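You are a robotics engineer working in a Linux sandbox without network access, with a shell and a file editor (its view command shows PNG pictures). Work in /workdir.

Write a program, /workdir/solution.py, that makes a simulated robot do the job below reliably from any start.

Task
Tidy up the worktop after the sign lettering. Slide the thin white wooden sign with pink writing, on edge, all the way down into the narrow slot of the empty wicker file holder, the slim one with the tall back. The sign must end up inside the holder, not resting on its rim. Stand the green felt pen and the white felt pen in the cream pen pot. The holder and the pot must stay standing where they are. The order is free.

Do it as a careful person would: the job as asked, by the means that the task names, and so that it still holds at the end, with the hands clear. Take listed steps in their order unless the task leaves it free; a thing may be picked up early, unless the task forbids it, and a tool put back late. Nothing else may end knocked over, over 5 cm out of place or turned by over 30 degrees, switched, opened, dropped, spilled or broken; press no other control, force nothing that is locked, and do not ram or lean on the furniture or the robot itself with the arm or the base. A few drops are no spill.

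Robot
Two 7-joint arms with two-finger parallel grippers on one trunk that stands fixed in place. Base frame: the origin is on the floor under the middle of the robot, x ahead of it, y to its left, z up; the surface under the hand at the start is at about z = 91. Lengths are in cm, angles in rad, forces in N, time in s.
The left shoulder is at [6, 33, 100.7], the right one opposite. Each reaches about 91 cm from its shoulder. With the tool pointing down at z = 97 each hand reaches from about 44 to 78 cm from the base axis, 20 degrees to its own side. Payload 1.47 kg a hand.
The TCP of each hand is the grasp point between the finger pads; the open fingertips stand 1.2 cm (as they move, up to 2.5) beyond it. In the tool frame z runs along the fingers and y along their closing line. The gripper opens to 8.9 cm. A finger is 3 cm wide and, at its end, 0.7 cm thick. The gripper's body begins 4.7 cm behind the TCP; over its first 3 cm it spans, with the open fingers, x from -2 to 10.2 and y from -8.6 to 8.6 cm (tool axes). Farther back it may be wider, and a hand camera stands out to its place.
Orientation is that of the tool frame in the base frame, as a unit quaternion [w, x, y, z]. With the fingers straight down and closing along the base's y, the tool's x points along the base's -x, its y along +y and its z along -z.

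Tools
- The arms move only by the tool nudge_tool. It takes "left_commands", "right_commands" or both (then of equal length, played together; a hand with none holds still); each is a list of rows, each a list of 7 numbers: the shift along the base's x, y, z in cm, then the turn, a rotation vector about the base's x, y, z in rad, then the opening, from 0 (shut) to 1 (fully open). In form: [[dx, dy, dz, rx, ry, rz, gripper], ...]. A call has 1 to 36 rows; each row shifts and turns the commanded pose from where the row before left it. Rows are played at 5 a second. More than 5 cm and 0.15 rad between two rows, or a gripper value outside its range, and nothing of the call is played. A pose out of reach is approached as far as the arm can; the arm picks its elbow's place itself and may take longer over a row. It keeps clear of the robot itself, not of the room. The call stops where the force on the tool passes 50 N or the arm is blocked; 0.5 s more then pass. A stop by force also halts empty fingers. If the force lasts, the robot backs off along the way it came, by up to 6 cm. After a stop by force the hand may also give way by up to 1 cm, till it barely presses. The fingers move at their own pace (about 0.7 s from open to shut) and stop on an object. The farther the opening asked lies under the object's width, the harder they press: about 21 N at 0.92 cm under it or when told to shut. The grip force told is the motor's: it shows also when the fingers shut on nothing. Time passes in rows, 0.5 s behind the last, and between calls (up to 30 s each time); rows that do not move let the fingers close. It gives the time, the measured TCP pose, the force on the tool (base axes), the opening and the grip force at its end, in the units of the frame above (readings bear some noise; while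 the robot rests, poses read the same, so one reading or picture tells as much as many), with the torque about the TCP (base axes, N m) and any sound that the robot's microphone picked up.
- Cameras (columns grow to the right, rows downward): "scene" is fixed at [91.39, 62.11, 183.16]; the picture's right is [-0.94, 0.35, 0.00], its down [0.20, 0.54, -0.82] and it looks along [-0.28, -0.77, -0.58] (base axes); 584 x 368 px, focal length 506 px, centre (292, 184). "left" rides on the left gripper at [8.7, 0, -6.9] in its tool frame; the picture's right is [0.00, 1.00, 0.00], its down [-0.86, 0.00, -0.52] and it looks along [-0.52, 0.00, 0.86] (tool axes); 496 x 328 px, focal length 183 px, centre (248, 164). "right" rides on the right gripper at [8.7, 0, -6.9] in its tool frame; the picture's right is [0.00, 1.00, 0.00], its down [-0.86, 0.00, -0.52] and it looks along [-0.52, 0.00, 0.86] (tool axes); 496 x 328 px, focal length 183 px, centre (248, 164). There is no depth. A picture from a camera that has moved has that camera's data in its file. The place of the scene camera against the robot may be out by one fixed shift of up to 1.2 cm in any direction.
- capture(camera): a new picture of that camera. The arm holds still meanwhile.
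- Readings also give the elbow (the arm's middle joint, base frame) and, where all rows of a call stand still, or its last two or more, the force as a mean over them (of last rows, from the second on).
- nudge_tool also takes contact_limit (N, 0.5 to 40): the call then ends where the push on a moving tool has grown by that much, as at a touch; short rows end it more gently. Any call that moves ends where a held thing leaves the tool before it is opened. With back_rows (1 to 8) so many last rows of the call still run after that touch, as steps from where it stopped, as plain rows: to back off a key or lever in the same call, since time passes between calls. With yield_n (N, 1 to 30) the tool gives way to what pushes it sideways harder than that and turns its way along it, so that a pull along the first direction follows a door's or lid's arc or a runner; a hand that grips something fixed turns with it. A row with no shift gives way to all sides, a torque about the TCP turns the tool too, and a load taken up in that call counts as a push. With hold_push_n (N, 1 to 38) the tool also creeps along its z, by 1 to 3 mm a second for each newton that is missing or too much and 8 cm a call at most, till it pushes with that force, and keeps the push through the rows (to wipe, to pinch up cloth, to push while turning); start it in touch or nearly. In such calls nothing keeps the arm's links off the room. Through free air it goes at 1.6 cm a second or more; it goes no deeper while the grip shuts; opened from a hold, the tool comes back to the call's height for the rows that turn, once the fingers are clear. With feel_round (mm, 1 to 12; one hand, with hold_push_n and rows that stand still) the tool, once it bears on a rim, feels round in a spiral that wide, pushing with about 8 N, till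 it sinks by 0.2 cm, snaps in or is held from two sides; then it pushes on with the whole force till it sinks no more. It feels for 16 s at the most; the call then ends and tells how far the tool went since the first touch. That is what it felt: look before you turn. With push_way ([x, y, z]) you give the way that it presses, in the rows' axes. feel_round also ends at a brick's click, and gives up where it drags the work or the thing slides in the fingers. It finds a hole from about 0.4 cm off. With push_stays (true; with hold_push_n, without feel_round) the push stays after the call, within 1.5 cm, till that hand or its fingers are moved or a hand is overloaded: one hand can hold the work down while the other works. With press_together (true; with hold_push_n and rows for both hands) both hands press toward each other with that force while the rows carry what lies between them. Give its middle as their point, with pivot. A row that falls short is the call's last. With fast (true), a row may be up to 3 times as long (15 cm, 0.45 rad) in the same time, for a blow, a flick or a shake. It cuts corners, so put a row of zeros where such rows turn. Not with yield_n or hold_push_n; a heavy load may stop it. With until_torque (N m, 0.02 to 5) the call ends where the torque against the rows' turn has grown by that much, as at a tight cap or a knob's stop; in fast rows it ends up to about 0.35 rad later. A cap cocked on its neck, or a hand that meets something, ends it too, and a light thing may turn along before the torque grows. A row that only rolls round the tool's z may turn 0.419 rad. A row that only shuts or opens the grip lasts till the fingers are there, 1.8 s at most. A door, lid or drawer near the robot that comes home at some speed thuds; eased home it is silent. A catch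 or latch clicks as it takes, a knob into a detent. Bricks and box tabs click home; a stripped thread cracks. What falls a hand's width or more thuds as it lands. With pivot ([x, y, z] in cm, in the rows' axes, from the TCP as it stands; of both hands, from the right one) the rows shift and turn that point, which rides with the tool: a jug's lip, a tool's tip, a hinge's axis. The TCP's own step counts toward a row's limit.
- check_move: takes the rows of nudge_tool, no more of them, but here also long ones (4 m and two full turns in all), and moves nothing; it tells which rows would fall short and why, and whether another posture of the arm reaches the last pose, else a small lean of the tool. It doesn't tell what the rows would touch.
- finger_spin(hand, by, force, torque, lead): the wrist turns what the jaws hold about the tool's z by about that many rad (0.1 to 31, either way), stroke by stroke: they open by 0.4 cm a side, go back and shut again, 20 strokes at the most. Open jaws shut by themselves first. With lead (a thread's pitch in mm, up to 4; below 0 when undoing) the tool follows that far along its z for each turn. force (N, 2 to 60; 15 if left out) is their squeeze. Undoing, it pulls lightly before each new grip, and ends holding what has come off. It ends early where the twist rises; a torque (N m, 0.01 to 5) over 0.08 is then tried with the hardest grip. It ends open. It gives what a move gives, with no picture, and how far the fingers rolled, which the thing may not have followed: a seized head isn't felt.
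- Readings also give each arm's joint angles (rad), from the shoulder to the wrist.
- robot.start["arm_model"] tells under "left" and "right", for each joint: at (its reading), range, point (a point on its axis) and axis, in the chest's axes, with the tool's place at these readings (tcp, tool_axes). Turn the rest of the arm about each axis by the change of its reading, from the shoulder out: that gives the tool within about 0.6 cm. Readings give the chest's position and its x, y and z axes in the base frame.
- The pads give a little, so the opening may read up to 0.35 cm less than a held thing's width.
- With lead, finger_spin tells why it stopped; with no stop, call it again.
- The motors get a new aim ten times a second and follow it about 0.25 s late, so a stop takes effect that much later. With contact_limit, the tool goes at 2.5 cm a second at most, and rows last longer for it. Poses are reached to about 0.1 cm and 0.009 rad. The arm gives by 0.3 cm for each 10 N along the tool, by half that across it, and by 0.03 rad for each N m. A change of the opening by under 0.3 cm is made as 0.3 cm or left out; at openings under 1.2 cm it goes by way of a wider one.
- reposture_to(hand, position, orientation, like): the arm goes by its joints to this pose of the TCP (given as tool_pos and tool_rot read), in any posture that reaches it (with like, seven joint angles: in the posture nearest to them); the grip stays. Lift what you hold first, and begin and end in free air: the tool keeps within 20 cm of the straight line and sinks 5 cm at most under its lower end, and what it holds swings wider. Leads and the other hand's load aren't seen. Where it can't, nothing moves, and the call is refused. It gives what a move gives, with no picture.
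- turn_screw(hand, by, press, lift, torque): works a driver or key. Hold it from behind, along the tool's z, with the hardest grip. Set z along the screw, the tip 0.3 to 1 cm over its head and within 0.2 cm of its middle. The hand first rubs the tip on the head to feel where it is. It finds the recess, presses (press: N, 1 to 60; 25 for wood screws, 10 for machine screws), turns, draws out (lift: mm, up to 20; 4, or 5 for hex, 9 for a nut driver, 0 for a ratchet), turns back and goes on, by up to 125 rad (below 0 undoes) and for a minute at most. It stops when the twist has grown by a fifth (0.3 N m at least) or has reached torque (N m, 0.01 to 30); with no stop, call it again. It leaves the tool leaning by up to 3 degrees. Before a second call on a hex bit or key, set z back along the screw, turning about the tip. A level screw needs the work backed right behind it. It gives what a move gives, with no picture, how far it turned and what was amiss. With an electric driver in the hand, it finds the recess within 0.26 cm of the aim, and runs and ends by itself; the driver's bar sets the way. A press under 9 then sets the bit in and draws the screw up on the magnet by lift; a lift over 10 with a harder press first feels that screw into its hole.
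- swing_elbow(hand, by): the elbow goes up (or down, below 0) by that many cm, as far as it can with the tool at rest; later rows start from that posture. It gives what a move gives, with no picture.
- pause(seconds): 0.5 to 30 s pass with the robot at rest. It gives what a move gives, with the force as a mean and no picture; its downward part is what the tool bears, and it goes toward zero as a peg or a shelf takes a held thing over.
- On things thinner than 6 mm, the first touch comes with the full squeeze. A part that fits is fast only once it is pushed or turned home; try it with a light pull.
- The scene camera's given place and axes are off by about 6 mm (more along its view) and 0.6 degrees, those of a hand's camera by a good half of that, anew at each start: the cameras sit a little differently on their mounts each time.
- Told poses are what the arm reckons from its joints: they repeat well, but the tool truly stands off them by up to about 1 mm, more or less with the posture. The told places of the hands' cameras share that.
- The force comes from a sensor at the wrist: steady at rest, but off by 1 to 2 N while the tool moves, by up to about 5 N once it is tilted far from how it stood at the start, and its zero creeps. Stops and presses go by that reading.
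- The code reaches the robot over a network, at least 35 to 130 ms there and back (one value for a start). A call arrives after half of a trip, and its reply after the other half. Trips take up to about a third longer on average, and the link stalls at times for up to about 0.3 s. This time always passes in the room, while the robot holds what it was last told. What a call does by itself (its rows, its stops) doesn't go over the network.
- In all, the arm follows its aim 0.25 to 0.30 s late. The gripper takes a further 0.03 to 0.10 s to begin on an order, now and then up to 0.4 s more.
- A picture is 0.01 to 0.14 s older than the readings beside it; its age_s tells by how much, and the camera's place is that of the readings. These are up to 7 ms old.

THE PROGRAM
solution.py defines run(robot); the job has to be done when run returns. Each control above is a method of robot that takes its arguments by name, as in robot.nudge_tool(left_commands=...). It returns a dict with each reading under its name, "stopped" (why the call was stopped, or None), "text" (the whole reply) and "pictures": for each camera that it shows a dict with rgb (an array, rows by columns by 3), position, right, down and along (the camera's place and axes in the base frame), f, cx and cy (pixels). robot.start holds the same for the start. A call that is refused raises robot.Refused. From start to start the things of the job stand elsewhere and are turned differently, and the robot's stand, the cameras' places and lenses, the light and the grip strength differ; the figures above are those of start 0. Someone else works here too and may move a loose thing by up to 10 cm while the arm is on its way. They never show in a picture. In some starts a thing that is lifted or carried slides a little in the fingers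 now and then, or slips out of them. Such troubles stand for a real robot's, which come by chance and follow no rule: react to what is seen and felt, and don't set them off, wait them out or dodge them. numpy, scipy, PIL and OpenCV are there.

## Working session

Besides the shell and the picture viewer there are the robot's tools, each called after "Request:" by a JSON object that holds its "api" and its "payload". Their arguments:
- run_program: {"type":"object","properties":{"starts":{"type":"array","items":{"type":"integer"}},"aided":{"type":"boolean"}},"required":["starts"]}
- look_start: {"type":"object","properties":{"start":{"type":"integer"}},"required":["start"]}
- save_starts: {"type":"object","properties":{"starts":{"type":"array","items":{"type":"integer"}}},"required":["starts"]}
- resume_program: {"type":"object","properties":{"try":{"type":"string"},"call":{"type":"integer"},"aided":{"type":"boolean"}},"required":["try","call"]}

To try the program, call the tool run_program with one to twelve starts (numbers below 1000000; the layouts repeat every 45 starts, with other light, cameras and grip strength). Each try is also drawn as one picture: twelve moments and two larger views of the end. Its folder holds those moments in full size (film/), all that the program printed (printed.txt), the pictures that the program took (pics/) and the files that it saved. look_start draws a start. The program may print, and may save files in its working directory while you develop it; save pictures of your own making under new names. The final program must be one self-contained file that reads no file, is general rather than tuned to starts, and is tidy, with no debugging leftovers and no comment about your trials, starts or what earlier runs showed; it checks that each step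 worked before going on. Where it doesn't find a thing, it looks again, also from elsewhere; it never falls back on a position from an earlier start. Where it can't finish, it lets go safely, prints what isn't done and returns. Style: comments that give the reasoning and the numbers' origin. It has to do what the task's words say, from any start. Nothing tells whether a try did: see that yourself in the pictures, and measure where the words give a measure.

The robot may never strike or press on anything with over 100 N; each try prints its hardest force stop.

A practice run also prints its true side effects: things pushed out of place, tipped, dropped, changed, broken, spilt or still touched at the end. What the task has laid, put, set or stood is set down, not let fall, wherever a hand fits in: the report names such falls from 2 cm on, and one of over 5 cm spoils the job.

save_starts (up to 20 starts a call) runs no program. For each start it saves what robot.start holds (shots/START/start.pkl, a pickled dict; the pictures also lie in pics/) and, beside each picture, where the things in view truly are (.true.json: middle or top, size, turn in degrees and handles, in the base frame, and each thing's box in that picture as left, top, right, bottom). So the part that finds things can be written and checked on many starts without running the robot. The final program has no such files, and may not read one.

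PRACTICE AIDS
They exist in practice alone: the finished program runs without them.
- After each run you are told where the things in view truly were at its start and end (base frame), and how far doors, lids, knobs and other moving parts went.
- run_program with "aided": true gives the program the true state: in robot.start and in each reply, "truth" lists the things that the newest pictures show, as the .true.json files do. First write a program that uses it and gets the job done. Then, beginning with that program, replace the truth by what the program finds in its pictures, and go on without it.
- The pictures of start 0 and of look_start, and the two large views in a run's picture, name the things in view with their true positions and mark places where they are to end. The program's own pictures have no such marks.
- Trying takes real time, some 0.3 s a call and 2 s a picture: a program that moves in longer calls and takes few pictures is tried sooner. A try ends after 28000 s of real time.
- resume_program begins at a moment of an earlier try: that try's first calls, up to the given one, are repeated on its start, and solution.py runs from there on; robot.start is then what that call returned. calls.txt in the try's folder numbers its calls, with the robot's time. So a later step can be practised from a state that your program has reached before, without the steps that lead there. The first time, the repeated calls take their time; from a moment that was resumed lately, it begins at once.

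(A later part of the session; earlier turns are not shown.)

```bash
cd /workdir; ls; ls dev dev/src; wc -l dev/src/*.py; cat dev/mk.sh; cat dev/src/a_core.py
```

```text
dev
pics
runs
shots
solution.py
start0
dev:
base.py
bk.py
common.py
fitgeo.py
found.pkl
kin.py
layouts.py
lib.py
m.png
m1.png
m2.png
m3.png
mk.sh
mont.py
showlog.py
src
summ.py
t1.py
t10.py
t11.py
t12.py
t13.py
t2.py
t3.py
t4.py
t5.py
t6.py
t7.py
t8.py
t9.py
x1.py
x2.py
x3.py
x4.py
x5.py
x6.py
x7.py

dev/src:
a_core.py
b_view.py
c_things.py
d_plan.py
e_robot.py
f_job.py
x_survey.py
z_dev.py
  243 dev/src/a_core.py
  119 dev/src/b_view.py
  195 dev/src/c_things.py
  180 dev/src/d_plan.py
   74 dev/src/e_robot.py
  244 dev/src/f_job.py
   36 dev/src/x_survey.py
   47 dev/src/z_dev.py
 1138 total
#!/bin/sh
cd /workdir; cat dev/src/[a-w]_*.py dev/src/z_dev.py $1 > solution.py; python -c "import ast;ast.parse(open('solution.py').read())" && (python -m pyflakes solution.py 2>/dev/null | head)
import itertools

import cv2
import numpy as np
from scipy.ndimage import map_coordinates
from scipy.optimize import least_squares
from scipy.sparse.csgraph import dijkstra
from scipy.spatial.transform import Rotation

TOP = 91.0  # height of the worktop
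HANDS = ("left", "right")
OTHER = {"left": "right", "right": "left"}
X, Y, Z = 0, 1, 2


class Trouble(Exception):
    """A step did not work out; the message says what was seen or felt."""


# ---------------------------------------------------------------- frames
# A pose is a 4 x 4 matrix (cm). Leading array axes hold many poses at once.

def shift(v):
    v = np.asarray(v, float)
    pose = np.zeros(v.shape[:-1] + (4, 4)) + np.eye(4)
    pose[..., :3, 3] = v
    return pose


def turn(axis, angle):
    angle = np.asarray(angle, float)
    pose = np.zeros(angle.shape + (4, 4)) + np.eye(4)
    i, j = (axis + 1) % 3, (axis + 2) % 3
    pose[..., i, i] = pose[..., j, j] = np.cos(angle)
    pose[..., j, i] = np.sin(angle)
    pose[..., i, j] = -np.sin(angle)
    return pose


def twist(six):
    """The pose that shifts by six[:3] and turns by the rotation vector six[3:]."""
    pose = shift(six[:3])
    pose[:3, :3] = Rotation.from_rotvec(six[3:]).as_matrix()
    return pose


def inverse(pose):
    return np.linalg.inv(pose)


def place(pose, points):
    """Points given in a pose's own axes, in the axes that the pose is given in."""
    return np.asarray(points, float) @ np.swapaxes(pose[..., :3, :3], -1, -2) + pose[..., None, :3, 3]


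def unit(v):
    v = np.asarray(v, float)
    return v / np.maximum(np.linalg.norm(v, axis=-1, keepdims=True), 1e-9)


def difference(start, end):
    """Shift and rotation vector, in base axes, that lead from one pose to another."""
    spin = Rotation.from_matrix(end[..., :3, :3] @ np.swapaxes(start[..., :3, :3], -1, -2))
    return end[..., :3, 3] - start[..., :3, 3], spin.as_rotvec()


def aim(position, z, y):
    """The pose at a position whose z axis is z and whose y axis is nearest to y."""
    z = unit(z)
    x = unit(np.cross(y, z))
    pose = shift(position)
    pose[:3, :3] = np.stack([x, np.cross(z, x), z], 1)
    return pose


def box(pose, low, high):
    """An obstacle: the matrix that takes base points to its middle, and its half sizes."""
    low, high = np.array(low, float), np.array(high, float)
    return inverse(pose @ shift((low + high) / 2)), (high - low) / 2


def box_gap(obstacle, points):
    """Distance of points from a box, below zero inside it."""
    to_box, half = obstacle
    out = np.abs(points @ to_box[:3, :3].T + to_box[:3, 3]) - half
    beyond = np.maximum(out, 0)
    deepest = np.maximum(np.maximum(out[..., X], out[..., Y]), out[..., Z])
    return np.sqrt(np.einsum("...i,...i", beyond, beyond)) + np.minimum(deepest, 0)


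# ---------------------------------------------------------------- the arms
# Link lengths as in robot.start["arm_model"]; the left arm counts its odd joints backward.
SHOULDER = {"left": np.array([6.0, 33.0, 100.7]), "right": np.array([6.0, -33.0, 100.7])}
SENSE = {"left": np.array([-1.0, 1, -1, 1, -1, 1, -1]), "right": np.ones(7)}
UPPER, FORE, WRIST = np.array([5.25, 0, 29.3]), np.array([-7.75, 0, 34.25]), np.array([-7.6, 0, 24.7])
NONE = np.zeros(3)
CHAIN = ((NONE, Z), (NONE, Y), (NONE, Z), (UPPER, Y), (FORE, Z), (NONE, Y), (WRIST, Z))
# Joint ranges used here. They end short of the stops, of the straight elbow (0.4)
# and of the bends at which the hand would meet its own arm.
Q_LOW = np.array([-2.9, -1.9, -2.9, 0.58, -2.9, -1.45, -2.85])
Q_HIGH = np.array([2.9, 1.9, 2.9, 2.75, 2.9, 2.6, 2.85])
FULL_OPEN = 8.88

# Balls (x, y, z, radius) that cover the links, keyed by the joint whose frame they ride in.
# They are sized on pictures of the robot and err on the large side.
LINK_BALLS = {
    2: np.array([(0, 0, 9, 10.5), (0, 0, 16, 9), (1.5, 0, 23, 8)]),
    3: np.array([(0, 0, 0, 9.5), (-5, 0, 5, 8.5), (-7.75, 0, 12, 6), (-7.75, 0, 17, 6),
                 (-7.75, 0, 22, 6.5), (-7.75, 0, 28, 7)]),
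    5: np.array([(0, 0, 0, 7.3), (-3.5, 0, 1, 6.3), (-7.6, 0, -0.5, 5.3), (-7.6, 0, 4, 5)]),
}
# The same links and the hand as boxes, for the arm that stands still.
LINK_BOXES = {2: ((-9, -11, -8), (12, 11, 36)), 3: ((-14, -9, -7), (6, 9, 40)),
              5: ((-13, -8, -7), (6, 8, 10)), 6: ((-11.5, -8.7, -16), (6, 8.7, 2.5))}
MAST = box(np.eye(4), (-15, -5, 70), (-5, 5, 200))  # the post between the shoulders


def joint_frames(hand, q):
    q = np.asarray(q, float) * SENSE[hand]
    frames, pose = [], shift(SHOULDER[hand])
    for i, (offset, axis) in enumerate(CHAIN):
        pose = pose @ shift(offset) @ turn(axis, q[..., i])
        frames.append(pose)
    return frames


def tool_at(hand, q):
    return joint_frames(hand, q)[6] @ turn(Z, np.pi)


def postures(hand, pose, count=58):
    """All joint angles that reach a tool pose, for `count` angles of the last joint.

    That angle fixes the wrist, the wrist's distance fixes the elbow's bend, and the
    remaining joints follow with two choices each at wrist and shoulder.
    """
    q7 = np.linspace(Q_LOW[6], Q_HIGH[6], count)
    wrist = pose @ turn(Z, np.pi - q7) @ shift(-WRIST)
    home = place(inverse(wrist), [SHOULDER[hand]])[:, 0]
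    a, b = np.linalg.norm(UPPER), np.linalg.norm(FORE)
    cosine = ((home ** 2).sum(1) - a * a - b * b) / (2 * a * b)
    q4 = np.arccos(np.clip(cosine, -1, 1)) + np.arccos(UPPER @ FORE / (a * b))
    back = -FORE - place(turn(Y, -q4), [UPPER])[:, 0]
    ratio = back[:, Z] / np.hypot(home[:, X], home[:, Z])
    solved = (np.abs(cosine) < 1) & (np.abs(ratio) < 1)
    found = [np.zeros((0, 7))]
    for bend in (1, -1) if solved.any() else ():
        q6 = bend * np.arccos(np.clip(ratio, -1, 1)) - np.arctan2(home[:, X], home[:, Z])
        bent = place(turn(Y, q6), home[:, None])[:, 0]
        q5 = np.arctan2(back[:, Y], back[:, X]) - np.arctan2(bent[:, Y], bent[:, X])
        upper = wrist @ turn(Y, -q6) @ turn(Z, -q5) @ turn(Y, -q4)
        for lean in (1, -1):
            q1 = np.arctan2(lean * upper[:, 1, 2], lean * upper[:, 0, 2])
            q2 = lean * np.arccos(np.clip(upper[:, 2, 2], -1, 1))
            q3 = np.arctan2(lean * upper[:, 2, 1], -lean * upper[:, 2, 0])
            q = np.stack([q1, q2, q3, q4, q5, q6, q7], 1)
            q = ((q + np.pi) % (2 * np.pi) - np.pi) * SENSE[hand]
            found.append(q[solved & in_range(q)])
    return np.concatenate(found)


def in_range(q):
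    return ((q >= Q_LOW) & (q <= Q_HIGH)).all(-1)


def strain(q):
    """How awkward a posture is: near the ends of the ranges, stretched, or twisted."""
    near_end = np.maximum(0.5 - np.minimum(q - Q_LOW, Q_HIGH - q), 0)
    straight_wrist = np.maximum(0.3 - np.abs(q[..., 5]), 0)
    twisted = q ** 2 @ np.array([0.25, 0.05, 0.3, 0, 0.1, 0, 0.05])
    return 10 * (near_end ** 2).sum(-1) + 8 * straight_wrist ** 2 + twisted


def follow(hand, q, goal, steps):
    """The postures passed on a straight move to a pose, and whether it gets there.

    The controller takes the smallest joint change for each step, and so does this.
    """
    path = [q]
    for left in list(range(steps, 0, -1)) + [1]:
        frames = joint_frames(hand, q)
        tool = frames[6] @ turn(Z, np.pi)
        error = np.concatenate(difference(tool, goal), -1) / left
        axes = np.stack([f[..., :3, axis] for f, (_, axis) in zip(frames, CHAIN)], -2) * SENSE[hand][:, None]
        levers = tool[..., None, :3, 3] - np.stack([f[..., :3, 3] for f in frames], -2)
        effect = np.concatenate([np.cross(axes, levers), axes], -1)
        square = np.swapaxes(effect, -1, -2) @ effect + 1e-4 * np.eye(6)
        q = q + np.clip((effect @ np.linalg.solve(square, error[..., None]))[..., 0], -0.4, 0.4)
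        path.append(q)
    path = np.stack(path, -2)
    miss, twisted = difference(tool_at(hand, q), goal)
    there = (np.linalg.norm(miss, axis=-1) < 0.1) & (np.linalg.norm(twisted, axis=-1) < 0.01)
    return path, there & in_range(path[..., 1:, :]).all(-1)


def fingertip(width):
    """How far the fingertips stand beyond the TCP: they swing on 5.5 cm links."""
    return np.sqrt(5.5 ** 2 - (width / 2 - 0.9) ** 2) - 3.0


def hand_balls(width):
    """Balls that cover fingers, links, body and camera, in the tool frame."""
    tip = fingertip(width)
    balls = [(0, 0, -16, 4.8), (9.2, 0, -7.7, 2.5), (6, 0, -10.5, 1.4), (-4.2, 0, -9.3, 2.9)]
    for side in (1, -1):
        balls += [(0, side * 2.4, -6, 3), (0, side * 2, -9.5, 3.6), (0, side * 1.7, -12.5, 4),
                  (0, side * (4.2 + 0.3 * width), tip - 7, 1.9), (0, side * (width / 2 + 1.2), tip - 4, 1.8)]
        for x in (-1.05, 0, 1.05):
            balls += [(x, side * (width / 2 + 0.35), tip - 0.5, 0.5)]
        for x, back in itertools.product((-0.7, 0.7), (1.4, 2.5)):
            balls += [(x, side * (width / 2 + 0.7), tip - back, 0.85)]
    return np.array(balls)


def arm_balls(hand, q, on_tool):
    """Centres and radii of all balls of an arm; `on_tool` are those that ride with the tool."""
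    frames = joint_frames(hand, q)
    parts = [(frames[i], balls) for i, balls in LINK_BALLS.items()]
    parts.append((frames[6] @ turn(Z, np.pi), on_tool))
    return (np.concatenate([place(frame, balls[:, :3]) for frame, balls in parts], -2),
            np.concatenate([balls[:, 3] for _, balls in parts]))


def arm_boxes(hand, q):
    frames = joint_frames(hand, q)
    return [box(frames[i], *corners) for i, corners in LINK_BOXES.items()]


def clearance(hand, q, on_tool, obstacles):
    """Least gap between an arm and the obstacles, the mast and its own foot.

    Fingers have to come very near the worktop, so there each ball only has to
    stay off by a share of its size; one that does not makes the gap negative.
    """
    centres, radii = arm_balls(hand, q, on_tool)
    height = centres[..., Z] - 1.15 * radii - TOP
    gap = np.where(height < 0, height, np.inf)
    gap[..., 0] = np.inf  # the shoulder is behind the worktop's edge
    for obstacle in obstacles + [MAST]:
        gap = np.minimum(gap, box_gap(obstacle, centres) - radii)
    foot = box(shift(SHOULDER[hand]), (-10, -12, -30), (10, 12, 10))
    outer = slice(len(LINK_BALLS[2]) + len(LINK_BALLS[3]), None)
    return np.minimum(gap.min(-1), (box_gap(foot, centres[..., outer, :]) - radii[outer]).min(-1))
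```

```bash
cd /workdir; cat dev/src/b_view.py dev/src/c_things.py
```

```text
# ---------------------------------------------------------------- pictures

class View:
    """One picture with its camera, and with the pixels that the robot covers marked."""

    def __init__(self, name, picture, mounts, robot_balls):
        self.name, self.mounts = name, mounts
        self.told = aim(picture["position"], picture["along"], picture["down"])
        self.focal, self.centre = picture["f"], np.array([picture["cx"], picture["cy"]])
        self.rgb = np.asarray(picture["rgb"], np.float32)
        self.grey = self.rgb.mean(2)
        self.size = np.array(self.grey.shape[::-1])
        self.robot = self._covered_by(*robot_balls)
        self.tints = {}

    def camera(self, mount=None):
        return self.told @ twist(self.mounts[self.name] if mount is None else mount)

    def project(self, points):
        """Pixel places of points; those behind the camera fall far outside the picture."""
        camera = self.camera()
        local = (points - camera[:3, 3]) @ camera[:3, :3]
        return self.centre + self.focal * local[..., :2] / np.maximum(local[..., 2:], 1e-3)

    def rays(self, pixels, mount=None):
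        local = np.concatenate([(pixels - self.centre) / self.focal, np.ones(pixels.shape[:-1] + (1,))], -1)
        return unit(local @ self.camera(mount)[:3, :3].T)

    def on_worktop(self, pixels, mount=None):
        eye, rays = self.camera(mount)[:3, 3], self.rays(pixels, mount)
        return eye[:2] + rays[..., :2] * (TOP - eye[Z]) / rays[..., 2:]

    def read(self, image, pixels, outside):
        """The nearest pixels' values, and `outside` beyond the picture's border."""
        index = np.clip(pixels, 0, self.size - 1).astype(int)
        within = (pixels[..., 0] > 1) & (pixels[..., 1] > 1)
        within &= (pixels[..., 0] < self.size[0] - 1) & (pixels[..., 1] < self.size[1] - 1)
        return np.where(within, image[index[..., 1], index[..., 0]], outside)

    def _covered_by(self, centres, radii):
        columns, rows = np.meshgrid(*[np.arange(1, n, 2.0) for n in self.size])
        offsets = centres - self.camera()[:3, 3]
        distance = np.linalg.norm(offsets, axis=1)
        seen = distance > radii + 1.5  # leaves out the camera's own housing
        widths = np.sqrt(1 - ((radii[seen] + 0.15) / distance[seen]) ** 2)
        covered = (self.rays(np.stack([columns, rows], -1)) @ unit(offsets[seen]).T > widths).any(-1)
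        return cv2.resize(covered.astype(np.uint8), tuple(self.size), interpolation=cv2.INTER_NEAREST) > 0


def floor_grid(step):
    """Points on the worktop's plane over all that the arms can reach."""
    x, y = np.meshgrid(np.arange(22, 104, step), np.arange(-78, 56, step), indexing="ij")
    return np.stack([x, y, np.full_like(x, TOP)], -1)


def speckle_matches(views):
    """Pairs of pixels in which two pictures show the same speckles of the worktop.

    Each picture is redrawn as if seen from straight above, where 6 cm patches of
    the pattern look alike and lie at most 2.6 cm apart.
    """
    step, half, reach = 0.2, 15, 13
    grid = floor_grid(step)
    flats = []
    for view in views:
        pixels = view.project(grid)
        log = np.log(view.grey + 10)
        flat = cv2.remap(log, (pixels - 0.5).astype(np.float32), None, cv2.INTER_CUBIC)
        fine = cv2.GaussianBlur(flat, (0, 0), 0.8) - cv2.GaussianBlur(flat, (0, 0), 3)
        bare = view.read(~view.robot & (cv2.blur(view.grey, (5, 5)) < 100), pixels, False)
        flats.append((fine, cv2.erode(bare.astype(np.uint8), np.ones((2 * half + 5,) * 2))))
    matches = []
    border = half + reach
    for a, b in itertools.combinations(range(len(views)), 2):
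        (fine_a, bare_a), (fine_b, bare_b) = flats[a], flats[b]
        pairs = []
        for i, j in itertools.product(*[range(border, n - border, 20) for n in fine_a.shape]):
            if not (bare_a[i, j] and bare_b[i, j]):
                continue
            likeness = cv2.matchTemplate(fine_b[i - border:i + border + 1, j - border:j + border + 1],
                                         fine_a[i - half:i + half + 1, j - half:j + half + 1], cv2.TM_CCOEFF_NORMED)
            m, n = np.unravel_index(likeness.argmax(), likeness.shape)
            if likeness[m, n] > 0.55 and 0 < m < 2 * reach and 0 < n < 2 * reach:
                moved = [m + summit(*likeness[m - 1:m + 2, n]) - reach, n + summit(*likeness[m, n - 1:n + 2]) - reach, 0]
                pairs.append((grid[i, j], grid[i, j] + step * np.array(moved)))
        if len(pairs) >= 4:
            pairs = np.array(pairs)
            matches.append((views[a], views[a].project(pairs[:, 0]), views[b], views[b].project(pairs[:, 1])))
    return matches


def summit(before, at, after):
    """Where the parabola through three evenly spaced values peaks, from the middle one."""
    return np.clip((after - before) / np.maximum(4 * at - 2 * before - 2 * after, 1e-9), -0.5, 0.5)


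def calibrate(views, mounts):
    """Finds how each camera really sits, since all must see each speckle at the same place.

    Returns the places of the matched speckles, which are surely bare worktop.
    """
    matches = speckle_matches(views)
    names = list(mounts)
    # The stated errors: about 0.35 cm and 0.35 degrees on a hand, and more for the scene camera.
    spread = np.array([[1.2] * 3 + [0.011] * 3 if name == "scene" else [0.35] * 3 + [0.006] * 3 for name in names])

    def misfit(values):
        trial = dict(zip(names, values.reshape(-1, 6) * spread))
        apart = [a.on_worktop(in_a, trial[a.name]) - b.on_worktop(in_b, trial[b.name])
                 for a, in_a, b, in_b in matches]
        return np.concatenate([gap.ravel() / 0.15 for gap in apart] + [values])

    values = np.zeros(spread.size)
    for scale in (5.0, 1.0):
        values = least_squares(misfit, values, loss="cauchy", f_scale=scale).x
    mounts.update(zip(names, values.reshape(-1, 6) * spread))
    return np.concatenate([a.on_worktop(in_a) for a, in_a, _, _ in matches] + [np.zeros((0, 2))])


# ---------------------------------------------------------------- the things and how to find them

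def oblong(x, y_low, y_high, z):
    return np.array([(x, y_low, z), (x, y_high, z), (-x, y_high, z), (-x, y_low, z)], float)


def rod(start, end, radius, sides):
    """A round bar as its two end rings."""
    start, end = np.array(start, float), np.array(end, float)
    angles = np.linspace(0, 2 * np.pi, sides, endpoint=False)
    ring = radius * np.stack([np.cos(angles), np.sin(angles), np.zeros(sides)], 1)
    return tuple(place(aim(point, end - start, (0.1, 1, 0)), ring) for point in (start, end))


class Shape:
    """A thing as convex solids, each spanned by two rings of corners, with points along its edges."""

    def __init__(self, solids, spacing, roughness):
        self.roughness = roughness  # cm by which the real outline wanders from the model's
        self.corners = [np.concatenate(rings) for rings in solids]
        self.planes, samples = [], []
        for low, high in solids:
            count, middle = len(low), (low + high).mean(0) / 2
            after = np.roll(np.arange(count), -1)
            normals = unit(np.vstack([np.cross(low[after] - low, high - low),
                                      [np.cross(ring[1] - ring[0], ring[2] - ring[1]) for ring in (low, high)]]))
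            anchors = np.vstack([low, low[0], high[0]])
            normals *= np.sign(((anchors - middle) * normals).sum(1))[:, None]
            self.planes.append((normals, (anchors * normals).sum(1)))
            for i, j in enumerate(after):
                for a, b, face in ((low[i], low[j], count), (high[i], high[j], count + 1), (low[j], high[j], j)):
                    parts = max(1, round(np.linalg.norm(b - a) / spacing))
                    samples += [(a + (b - a) * (k + 0.5) / parts, unit(b - a), normals[i], normals[face], middle)
                                for k in range(parts)]
        self.samples = np.array(samples).swapaxes(0, 1)

    def gap(self, points):
        """About how far points lie outside the shape."""
        return np.min([(points @ normals.T - offsets).max(-1) for normals, offsets in self.planes], 0)

    def outline(self, pose, eye):
        """Points where the sight grazes the shape, the way outward there, and the half width behind them."""
        points, along, face_a, face_b, middles = self.samples
        sight = points - place(inverse(pose), [eye])
        grazed = (sight * face_a).sum(1) * (sight * face_b).sum(1) < 0
        outward = unit(np.cross(along, sight))[grazed]
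        depth = ((points - middles)[grazed] * outward).sum(1)
        return place(pose, points[grazed]), (outward * np.sign(depth)[:, None]) @ pose[:3, :3].T, np.abs(depth)


# Sizes in cm, measured on the things. The sign's origin is the middle of its lower edge, with x
# along it. Its stiff cord hanger leans backward (+y) and ends in a narrow neck from KNEE to CROWN.
BOARD = (9.0, 0.3, 8.5)
ROOT, KNEE, CROWN = np.array([6.1, -0.07, 8.5]), np.array([1.18, 2.12, 13.65]), np.array([1.15, 3.3, 15.15])
MIRRORED = np.array([-1, 1, 1])
CORD = [(ROOT, KNEE), (KNEE, CROWN), (CROWN, CROWN * MIRRORED),
        (CROWN * MIRRORED, KNEE * MIRRORED), (KNEE * MIRRORED, ROOT * MIRRORED)]
SIGN = Shape([tuple(oblong(BOARD[X], -BOARD[Y], BOARD[Y], z) for z in (0, BOARD[Z]))]
             + [rod(a, b, 0.17, 4) for a, b in CORD], 0.8, 0.03)
# The holder's origin is the middle of its foot; its slot runs along y toward the tall back.
RIM, BACK_TOP, HOLDER_FLOOR = 13.0, 30.0, 0.6
HOLDER = Shape([(oblong(4.6, -10.87, 10.87, 0), oblong(5.88, -12.08, 12.08, RIM)),
                (oblong(5.45, 8.7, 11.45, RIM), oblong(5.2, 8.65, 11.4, BACK_TOP))], 0.8, 0.2)
POT_RADIUS, POT_HEIGHT, POT_FLOOR = 4.1, 10.2, 0.4
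POT = Shape([(rod(NONE, (0, 0, 1), 3.65, 24)[0], rod(NONE, (0, 0, POT_HEIGHT), POT_RADIUS, 24)[1])], 0.8, 0.05)
PEN_RADIUS, PEN_HALF = 0.55, 7.1  # a pen's origin is its middle, with z along it
PEN = Shape([rod((0, 0, -PEN_HALF), (0, 0, PEN_HALF), PEN_RADIUS, 8)], 0.8, 0.05)


def tint(view, colour):
    """How strongly each pixel shows a colour: 0 is not at all, 1 surely. "pale" is whatever outshines the worktop."""
    if colour not in view.tints:
        red, green, blue = cv2.split(view.rgb)
        if colour == "green":
            strength = ((green - np.maximum(red, blue)) / (green + 20) - 0.04) / 0.25
        elif colour == "red":
            strength = ((red - np.maximum(green, blue)) / (red + 20) - 0.25) / 0.3
        else:
            below = view.read(np.where(view.robot, 255, red), view.project(floor_grid(2.0)), 255)
            dark = np.median(below[below < 90]) if (below < 90).any() else 40.0
            strength = (red - dark - 12) / (dark + 40)
        view.tints[colour] = strength.astype(np.float32)
    return view.tints[colour]


def hidden(view, things):
    """Pixels that the robot or any of the (shape, pose) pairs covers."""
    mask = view.robot.astype(np.uint8)
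    for shape, pose in things:
        for corners in shape.corners:
            pixels = view.project(place(pose, corners))
            if np.abs(pixels).max() < 1e4:
                cv2.fillConvexPoly(mask, cv2.convexHull(np.round(16 * pixels - 8).astype(np.int32)), 1, shift=4)
    return mask > 0


def filled(views, colour, points, others):
    """How surely a thing of this colour fills each point: every picture that sees it has to agree."""
    total, count = 0.0, 0.0
    for view in views:
        image = np.where(hidden(view, others), -1, cv2.blur(tint(view, colour).clip(0, 1), (2, 2), anchor=(0, 0)))
        value = view.read(image, view.project(points) - 0.5, -1)
        total, count = total + np.where(value >= 0, np.log(np.abs(value) + 0.1), 0), count + (value >= 0)
    return np.exp((total + 0.5 * np.log(0.1)) / (count + 0.5)) - 0.1


def guesses(views, shape, colour, stance, heights, others, wanted):
    """Likely poses of a thing that rests in a known stance, anywhere on the worktop and turned any way.

    Level cuts through the thing must be filled, and a band round them empty.
    """
    step = 0.5
    grid = floor_grid(step)
    cuts = [filled(views, colour, grid + (0, 0, z), others).astype(np.float32) for z in heights]
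    extent = np.ceil(np.linalg.norm(place(stance, np.concatenate(shape.corners))[:, :2], axis=1).max()) + 3
    x, y = np.meshgrid(*[np.arange(-extent, extent + step / 2, step)] * 2, indexing="ij")
    yaws = np.radians(np.arange(0, 360, 6) if extent > 8 else [0])
    scores = np.zeros((len(yaws),) + grid.shape[:2], np.float32)
    for score, yaw in zip(scores, yaws):
        for cut, z in zip(cuts, heights):
            gap = shape.gap(place(inverse(turn(Z, yaw) @ stance), np.stack([x, y, np.full_like(x, z)], -1)))
            inner, band = (gap < 0.15) & (gap > -2), (gap > 0.8) & (gap < 2.5)
            score += cv2.filter2D(cut, -1, inner / max(inner.sum(), 1) - band / band.sum())
    poses = []
    for _ in range(wanted):
        k, i, j = np.unravel_index(scores.argmax(), scores.shape)
        poses.append(shift(grid[i, j]) @ turn(Z, yaws[k]) @ stance)
        similar = np.cos(yaws - yaws[k]) > 0.9
        scores[similar, max(i - 6, 0):i + 7, max(j - 6, 0):j + 7] = -np.inf
    return poses


def edges(view, shape, colour, pose, others, reach):
    """Searches across the outline, `reach` cm either way, for where the colour ends.

    Returns the visible outline points, their outward ways, the size of a pixel
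    there, how far out the edge lies, and how clear it is.
    """
    eye = view.camera()[:3, 3]
    points, outward, depth = shape.outline(pose, eye)
    pixel = np.linalg.norm(points - eye, axis=1) / view.focal
    beside = view.project(points + outward * np.maximum(2.5 * pixel, 0.4)[:, None])
    free = ~view.read(hidden(view, others + [(shape, pose)]), beside, True)
    free &= ~view.read(hidden(view, others), view.project(points), True)
    points, outward, depth, pixel = points[free], outward[free], depth[free], pixel[free]
    step = np.maximum(pixel / 2, reach / 12)
    offsets = step[:, None] * np.arange(-17, 18)
    across = view.project(points[:, None] + offsets[..., None] * outward[:, None]) - 0.5
    profile = map_coordinates(tint(view, colour), [across[..., 1], across[..., 0]], order=1, mode="nearest")
    weights = np.array([0.2, 0.25, 0.3, 0.25, 0, -0.25, -0.3, -0.25, -0.2])
    drop, raw_drop = np.lib.stride_tricks.sliding_window_view(np.array([profile.clip(0, 1), profile]), 9, 2) @ weights
    offsets = offsets[:, 4:-4]
    nearness = 1 - 0.4 * (offsets / np.maximum(reach, 3 * step)[:, None]) ** 2
    best = (drop * np.maximum(nearness, 0))[:, 1:-1].argmax(1) + 1
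    rows = np.arange(len(best))
    clear = drop[rows, best]
    # Clipping picks the right edge, but shifts bright ones outward; the unclipped fall tells where it is.
    near = np.abs(offsets - offsets[rows, best, None]) <= 1.2 * pixel[:, None]
    best = np.where(near, raw_drop, -np.inf)[:, 1:-1].argmax(1) + 1
    found = offsets[rows, best] + step * summit(*(raw_drop[rows, best + k] for k in (-1, 0, 1)))
    # A thing thinner than the blur of three pixels looks that wide.
    found -= np.maximum(1.5 * pixel - depth, 0) * 0.8
    return points, outward, pixel, found, clear


def fit(views, shape, colour, pose, others, freedom, pivot=None):
    """Moves a pose until the shape's outline lies on the pictures' edges.

    `freedom` gives the likely size of its shifts along and turns about the axes of
    `pivot`, by default the base axes at the thing's origin. Returns the pose, the share
    of the visible outline that has an edge under it, and that outline's point count.
    """
    pivot = shift(pose[:3, 3]) if pivot is None else pivot
    start, amounts = inverse(pivot) @ pose, np.zeros(6)
    for reach in (1.5, 1.0, 0.6, 0.4):
        points, outward, pixel, found, clear = map(np.concatenate, zip(
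            *[edges(view, shape, colour, pose, others, reach) for view in views]))
        outward = outward @ pivot[:3, :3]
        levers = place(inverse(pivot), points) - (amounts * freedom)[:3]
        effect = np.hstack([outward, np.cross(levers, outward)]) * freedom
        wanted = found + effect @ amounts
        noise = np.hypot(np.hypot(0.35 * pixel, shape.roughness), reach / 5)
        for _ in range(6):
            miss = wanted - effect @ amounts
            weight = np.clip(2.5 * clear - 0.25, 0, 1) / (noise ** 2 + miss ** 2 / 3) / 4
            amounts = np.linalg.solve(effect.T * weight @ effect + np.eye(6), effect.T * weight @ wanted)
        pose = pivot @ twist(amounts * freedom) @ start
    agree = (clear > 0.2) & (np.abs(wanted - effect @ amounts) < pixel + 2 * shape.roughness)
    return pose, agree.sum() / (len(agree) + 10), len(agree)


ON_WORKTOP = np.array([2, 2, 0, 0, 0, 0.2])
LYING_PEN = shift((0, 0, PEN_RADIUS)) @ turn(Y, np.pi / 2)
```

```bash
cd /workdir; cat dev/src/d_plan.py dev/src/e_robot.py
```

```text
# ---------------------------------------------------------------- grips, places and ways

class Grip:
    """A way to hold a thing: the tool's pose in the thing's frame, and the widths held and opened to."""

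    def __init__(self, tips, z, y, held, gaping, cost):
        self.pose = aim(tips, z, y) @ shift((0, 0, -fingertip(held)))
        self.held, self.gaping, self.cost = held, gaping, cost


def sign_grips():
    """Grips on the hanger's neck, which stays above the holder's rim, and on the board's corners.

    On the neck the pads must keep off the sloping cord below, which would squeeze the sign out.
    """
    up, across = unit((CROWN - KNEE) * (0, 1, 1)), np.array([1.0, 0, 0])
    knee, grips = KNEE * (0, 1, 1), []
    for flip in (1, -1):
        for lean in np.radians(np.arange(-100, 101, 12.5)):
            # Shut across the neck's width; an edge of the 3 cm pads crosses it 0.3 cm above the knee.
            z = np.array([0, np.sin(lean), -np.cos(lean)])
            side = np.cross(across, z)
            slant = up @ side
            offset = 1.06 * slant * side if -up @ z > abs(slant) else 1.5 * np.sign(slant) * side + 0.75 * z
            grips.append(Grip(knee + 0.3 * up + offset, z, flip * across, 2.7, 4.2, 0.15 * lean ** 2))
        for lean in np.radians(np.arange(-60, 61, 15)):
            # Shut flat on the neck, which lets the hand come from along the board.
            z = np.sin(lean) * across - np.cos(lean) * up
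            grips.append(Grip(knee + 1.15 * up + 1.1 * z, z, flip * np.cross(up, across), 0.4, 2.0, 1.5))
        for lean, end in itertools.product(np.radians([0, 30, 55, 80]), (1, -1)):
            z = np.array([-end * np.sin(lean), 0, -np.cos(lean)])
            grips.append(Grip((end * 7.9, 0, 7.2) + z, z, (0, flip, 0), 0.6, 2.6, 1.0))
    return grips


def pen_grips():
    """Grips at the +z end of a pen that lies with its x axis down, the fingertips just off the worktop.

    Held so, the fingers stay above the pot's rim when the pen stands on the pot's floor.
    """
    grips = []
    for lean, inset in ((0, 0.2), (0.25, 0.5), (0.5, 0.7)):
        z, x = np.array([np.cos(lean), 0, -np.sin(lean)]), np.array([np.sin(lean), 0, np.cos(lean)])
        lowest_corner = np.array([PEN_RADIUS - 0.12, 0, PEN_HALF - inset])
        grips.append(Grip(lowest_corner - 1.5 * x, z, (0, -1, 0), 1.1, 2.3, 6 * lean ** 2))
    return grips


def slot_places(holder):
    """Where the sign may stand in the holder, each with its cost.

    The slot's floor is 19.7 by 7.2 cm and the tall back overhangs it by 1.3 cm, which
    leaves the 18 cm board little play. Standing a little askew it has more.
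    """
    places = []
    for flip, way, (skew, cost) in itertools.product((1, -1), (1, -1), ((14, 0), (19, 0.8), (7, 1))):
        pose = holder @ shift((0, -0.75, HOLDER_FLOOR)) @ turn(Z, np.radians(90 * flip + way * skew))
        places.append((pose, cost))
    return places


def pot_places(pot, standing):
    """Where a pen may stand in the pot, leaning outward to the rim and clear of the pens in it."""
    places = []
    for bearing, foot in itertools.product(np.radians(np.arange(0, 360, 20)), (1.2, 1.9, 2.5)):
        # At the rim, the pen's axis is a pen's radius and 0.3 cm of play inside the 3.8 cm opening.
        lean = np.arctan2(2.95 - foot, POT_HEIGHT - POT_FLOOR)
        pose = shift(pot[:3, 3]) @ turn(Z, bearing) @ shift((foot, 0, POT_FLOOR)) @ turn(Y, lean)
        swept = place(pose, [(0, 0, z) for z in range(0, 15, 2)])[:, None] + [(0, 0, z) for z in range(0, 15, 2)]
        gap = min([PEN.gap(place(inverse(pen), swept)).min() - PEN_RADIUS for pen in standing], default=2)
        if gap > 0.5:
            cost = 3 * max(1.5 - gap, 0) ** 2 + (0.8 if foot > 2 else 0)
            places += [(pose @ turn(Z, roll) @ shift((0, 0, PEN_HALF)), cost)
                       for roll in np.radians(np.arange(0, 360, 20))]
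    return places


def thing_boxes(shape, pose):
    if shape is HOLDER:
        return [box(pose, (-5.9, -12.1, 0), (-4.7, 12.1, RIM)), box(pose, (4.7, -12.1, 0), (5.9, 12.1, RIM)),
                box(pose, (-5.9, -12.1, 0), (5.9, -10.9, RIM)), box(pose, (-5.7, 8.4, 0), (5.7, 11.8, BACK_TOP))]
    if shape is POT:  # four bars that make an octagon
        return [box(pose @ turn(Z, k * np.pi / 4), (-POT_RADIUS, -1.7, 0), (POT_RADIUS, 1.7, POT_HEIGHT))
                for k in range(4)]
    if shape is SIGN:
        return [box(pose, (-BOARD[X], -BOARD[Y], 0), BOARD), box(pose, (-5, 0, BOARD[Z]), (5, 3.4, 15.3))]
    return [box(pose, (-PEN_RADIUS, -PEN_RADIUS, -PEN_HALF), (PEN_RADIUS, PEN_RADIUS, PEN_HALF))]


def thing_balls(shape, pose):
    """A carried thing as balls."""
    if shape is SIGN:
        points = [(x, 0, z) for x in np.linspace(-8.3, 8.3, 7) for z in (0.7, 4.2, 7.8)] + [(-4, 1, 11), (4, 1, 11)]
    else:
        points = [(0, 0, z) for z in np.linspace(-6.5, 6.5, 7)]
    return np.c_[place(pose, points), np.ones(len(points))]


def drawn_back(tool):
    """The pose from which the fingers go straight to a grip, and to which they leave it."""
    return shift((0, 0, 1.5)) @ tool @ shift((0, 0, -5))


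def visits(hand, tools, rise, balls, obstacles):
    """Ways for an arm to be at tool poses such that it can go straight up by `rise`, and straight back.

    Returns, for each good posture: the pose's index, the cost, the risen and the drawn back posture.
    """
    index, chosen = [], []
    for i, tool in enumerate(tools):
        # The hand alone rules out many poses, and is quick to test.
        centres = place(tool, balls[:, :3])
        if any((box_gap(obstacle, centres) - balls[:, 3]).min() < 0.2 for obstacle in obstacles):
            continue
        q = postures(hand, tool)
        if len(q):
            q = q[np.argsort(strain(q))]
            q = q[clearance(hand, q, balls, obstacles) > 0.2]
        for _ in range(5):
            if len(q):
                index.append(i)
                chosen.append(q[0])
                q = q[np.abs(q - q[0]).max(1) > 0.45]
    if not index:
        return []
    index, q = np.array(index), np.array(chosen)
    up, can_rise = follow(hand, q, shift((0, 0, rise)) @ tools[index], 4)
    out, can_leave = follow(hand, q, drawn_back(tools[index]), 2)
    paths = np.concatenate([up, out], 1)
    gap = clearance(hand, paths, balls, obstacles).min(1)
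    cost = strain(paths).max(1) + 0.7 * np.maximum(2 - gap, 0) ** 2
    good = can_rise & can_leave & (gap > 0.2)
    return list(zip(index[good], cost[good], up[good, -1], out[good, -1]))


def route(hand, start, goal, balls, obstacles, carrying):
    """Postures that lead from start to goal with 3 cm of room, or as much as the two ends have.

    The shortest way through a net of postures is taken, testing its stretches only as
    they come up. A carried thing should also keep near the straight line, and so over
    the worktop, in case it slips.
    """
    ends = np.array([start, goal])
    end_gaps = clearance(hand, ends, balls, obstacles)
    end_tools = tool_at(hand, ends)
    line = np.linspace(*end_tools[:, :3, 3], 12)
    chance = np.random.default_rng(0)
    share = chance.choice(np.linspace(0, 1, 7), (160, 1))
    nodes = start + share * (goal - start)
    wanted = tool_at(hand, nodes)
    wanted[:, :3, 3] = line[0] + share * (line[-1] - line[0]) + chance.normal(0, 5, (160, 3))
    wanted[:, Z, 3] += chance.uniform(0, 25, 160)
    nodes = np.vstack([follow(hand, nodes, wanted, 4)[0][:, -1], nodes + chance.normal(0, 0.45, nodes.shape)])
    nodes = nodes[in_range(nodes)]
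    nodes = np.vstack([ends, nodes[clearance(hand, nodes, balls, obstacles) > 1.5]])
    lengths = np.linalg.norm(nodes[:, None] - nodes, axis=-1) + 0.2
    tested = np.eye(len(nodes), dtype=bool)
    for _ in range(1500):
        total, before = dijkstra(lengths, indices=0, return_predecessors=True)
        if total[1] > 1e5:
            break
        way = [1]
        while way[0]:
            way.insert(0, before[way[0]])
        untested = [(a, b) for a, b in zip(way, way[1:]) if not tested[a, b]]
        if not untested:
            return nodes[way]
        for a, b in untested:
            stretch = np.linspace(nodes[a], nodes[b], int(lengths[a, b] / 0.03))
            from_ends = np.linalg.norm(stretch[:, None] - ends, axis=-1)
            needed = np.minimum((end_gaps - 0.3 + 3 * from_ends).min(1), 3)
            extra = 0 if (clearance(hand, stretch, balls, obstacles) > needed).all() else 1e6
            if carrying:
                astray = np.linalg.norm(tool_at(hand, stretch)[:, None, :2, 3] - line[:, :2], axis=-1).min(1)
                extra += 0.15 * max(astray.max() - 6, 0)
            lengths[a, b] = lengths[b, a] = lengths[a, b] + extra
            tested[a, b] = tested[b, a] = True
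    raise Trouble(f"there is no clear way for the {hand} arm")


# ---------------------------------------------------------------- driving the robot

class Lost(Trouble):
    """The thing in the hand has left it."""


class Arms:
    """The robot's controls, with the latest readings and what each hand is told to do."""

    def __init__(self, robot):
        self.robot, self.readings = robot, robot.start
        self.asked = dict.fromkeys(HANDS, FULL_OPEN)
        self.holding = None  # the hand that holds something
        self.mounts = {name: np.zeros(6) for name in ("scene",) + HANDS}

    def joints(self, hand):
        return np.array(self.readings[hand + "_joint angles"], float)

    def width(self, hand):
        return float(self.readings[hand + "_opening"])

    def tool(self, hand):
        w, x, y, z = self.readings[hand + "_tool_rot"]
        pose = shift(self.readings[hand + "_tool_pos"])
        pose[:3, :3] = Rotation.from_quat([x, y, z, w]).as_matrix()
        return pose

    def view(self, name, picture=None):
        if picture is None:
            picture = self.robot.capture(camera=name)["pictures"][name]
        balls = [arm_balls(hand, self.joints(hand), hand_balls(self.width(hand))) for hand in HANDS]
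        return View(name, picture, self.mounts, [np.concatenate(part) for part in zip(*balls)])

    def _call(self, control, **arguments):
        try:
            self.readings = getattr(self.robot, control)(**arguments)
        except self.robot.Refused as refusal:
            raise Trouble(f"{control} was refused: {refusal}") from None
        if self.holding and self.width(self.holding) < 0.15:
            self.holding = None
            raise Lost("it slipped out of the fingers")
        return self.readings["stopped"]

    def wait(self, seconds):
        self._call("pause", seconds=seconds)

    def set_fingers(self, hand, width):
        self.asked[hand] = width
        self._call("nudge_tool", **{hand + "_commands": [[0.0] * 6 + [width / FULL_OPEN]] * 3})

    def straight(self, hand, goal, step=1.5, touch=None):
        """A straight move in rows of `step` cm. With `touch` (N) it ends at a touch; tells if it was stopped."""
        way, spin = difference(self.tool(hand), goal)
        count = int(max(np.linalg.norm(way) / step, np.linalg.norm(spin) / (0.05 * step))) + 1
        row = (np.r_[way, spin] / count).tolist() + [self.asked[hand] / FULL_OPEN]
        options = {"contact_limit": touch} if touch else {}
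        for done in range(0, count, 36):
            if self._call("nudge_tool", **{hand + "_commands": [row] * min(count - done, 36)}, **options):
                return True
        return False

    def along(self, hand, way):
        """Goes through postures in steps so short that the arm keeps to the line between them."""
        for start, end in zip(way, way[1:]):
            count = int(np.abs(end - start).max() / (0.35 if self.holding == hand else 0.6)) + 1
            for q in np.linspace(start, end, count + 1)[1:]:
                pose = tool_at(hand, q)
                x, y, z, w = Rotation.from_matrix(pose[:3, :3]).as_quat().tolist()
                stopped = self._call("reposture_to", hand=hand, position=pose[:3, 3].tolist(),
                                     orientation=[w, x, y, z], like=q.tolist())
                if stopped:
                    raise Trouble(f"the {hand} arm was stopped: {stopped}")
```

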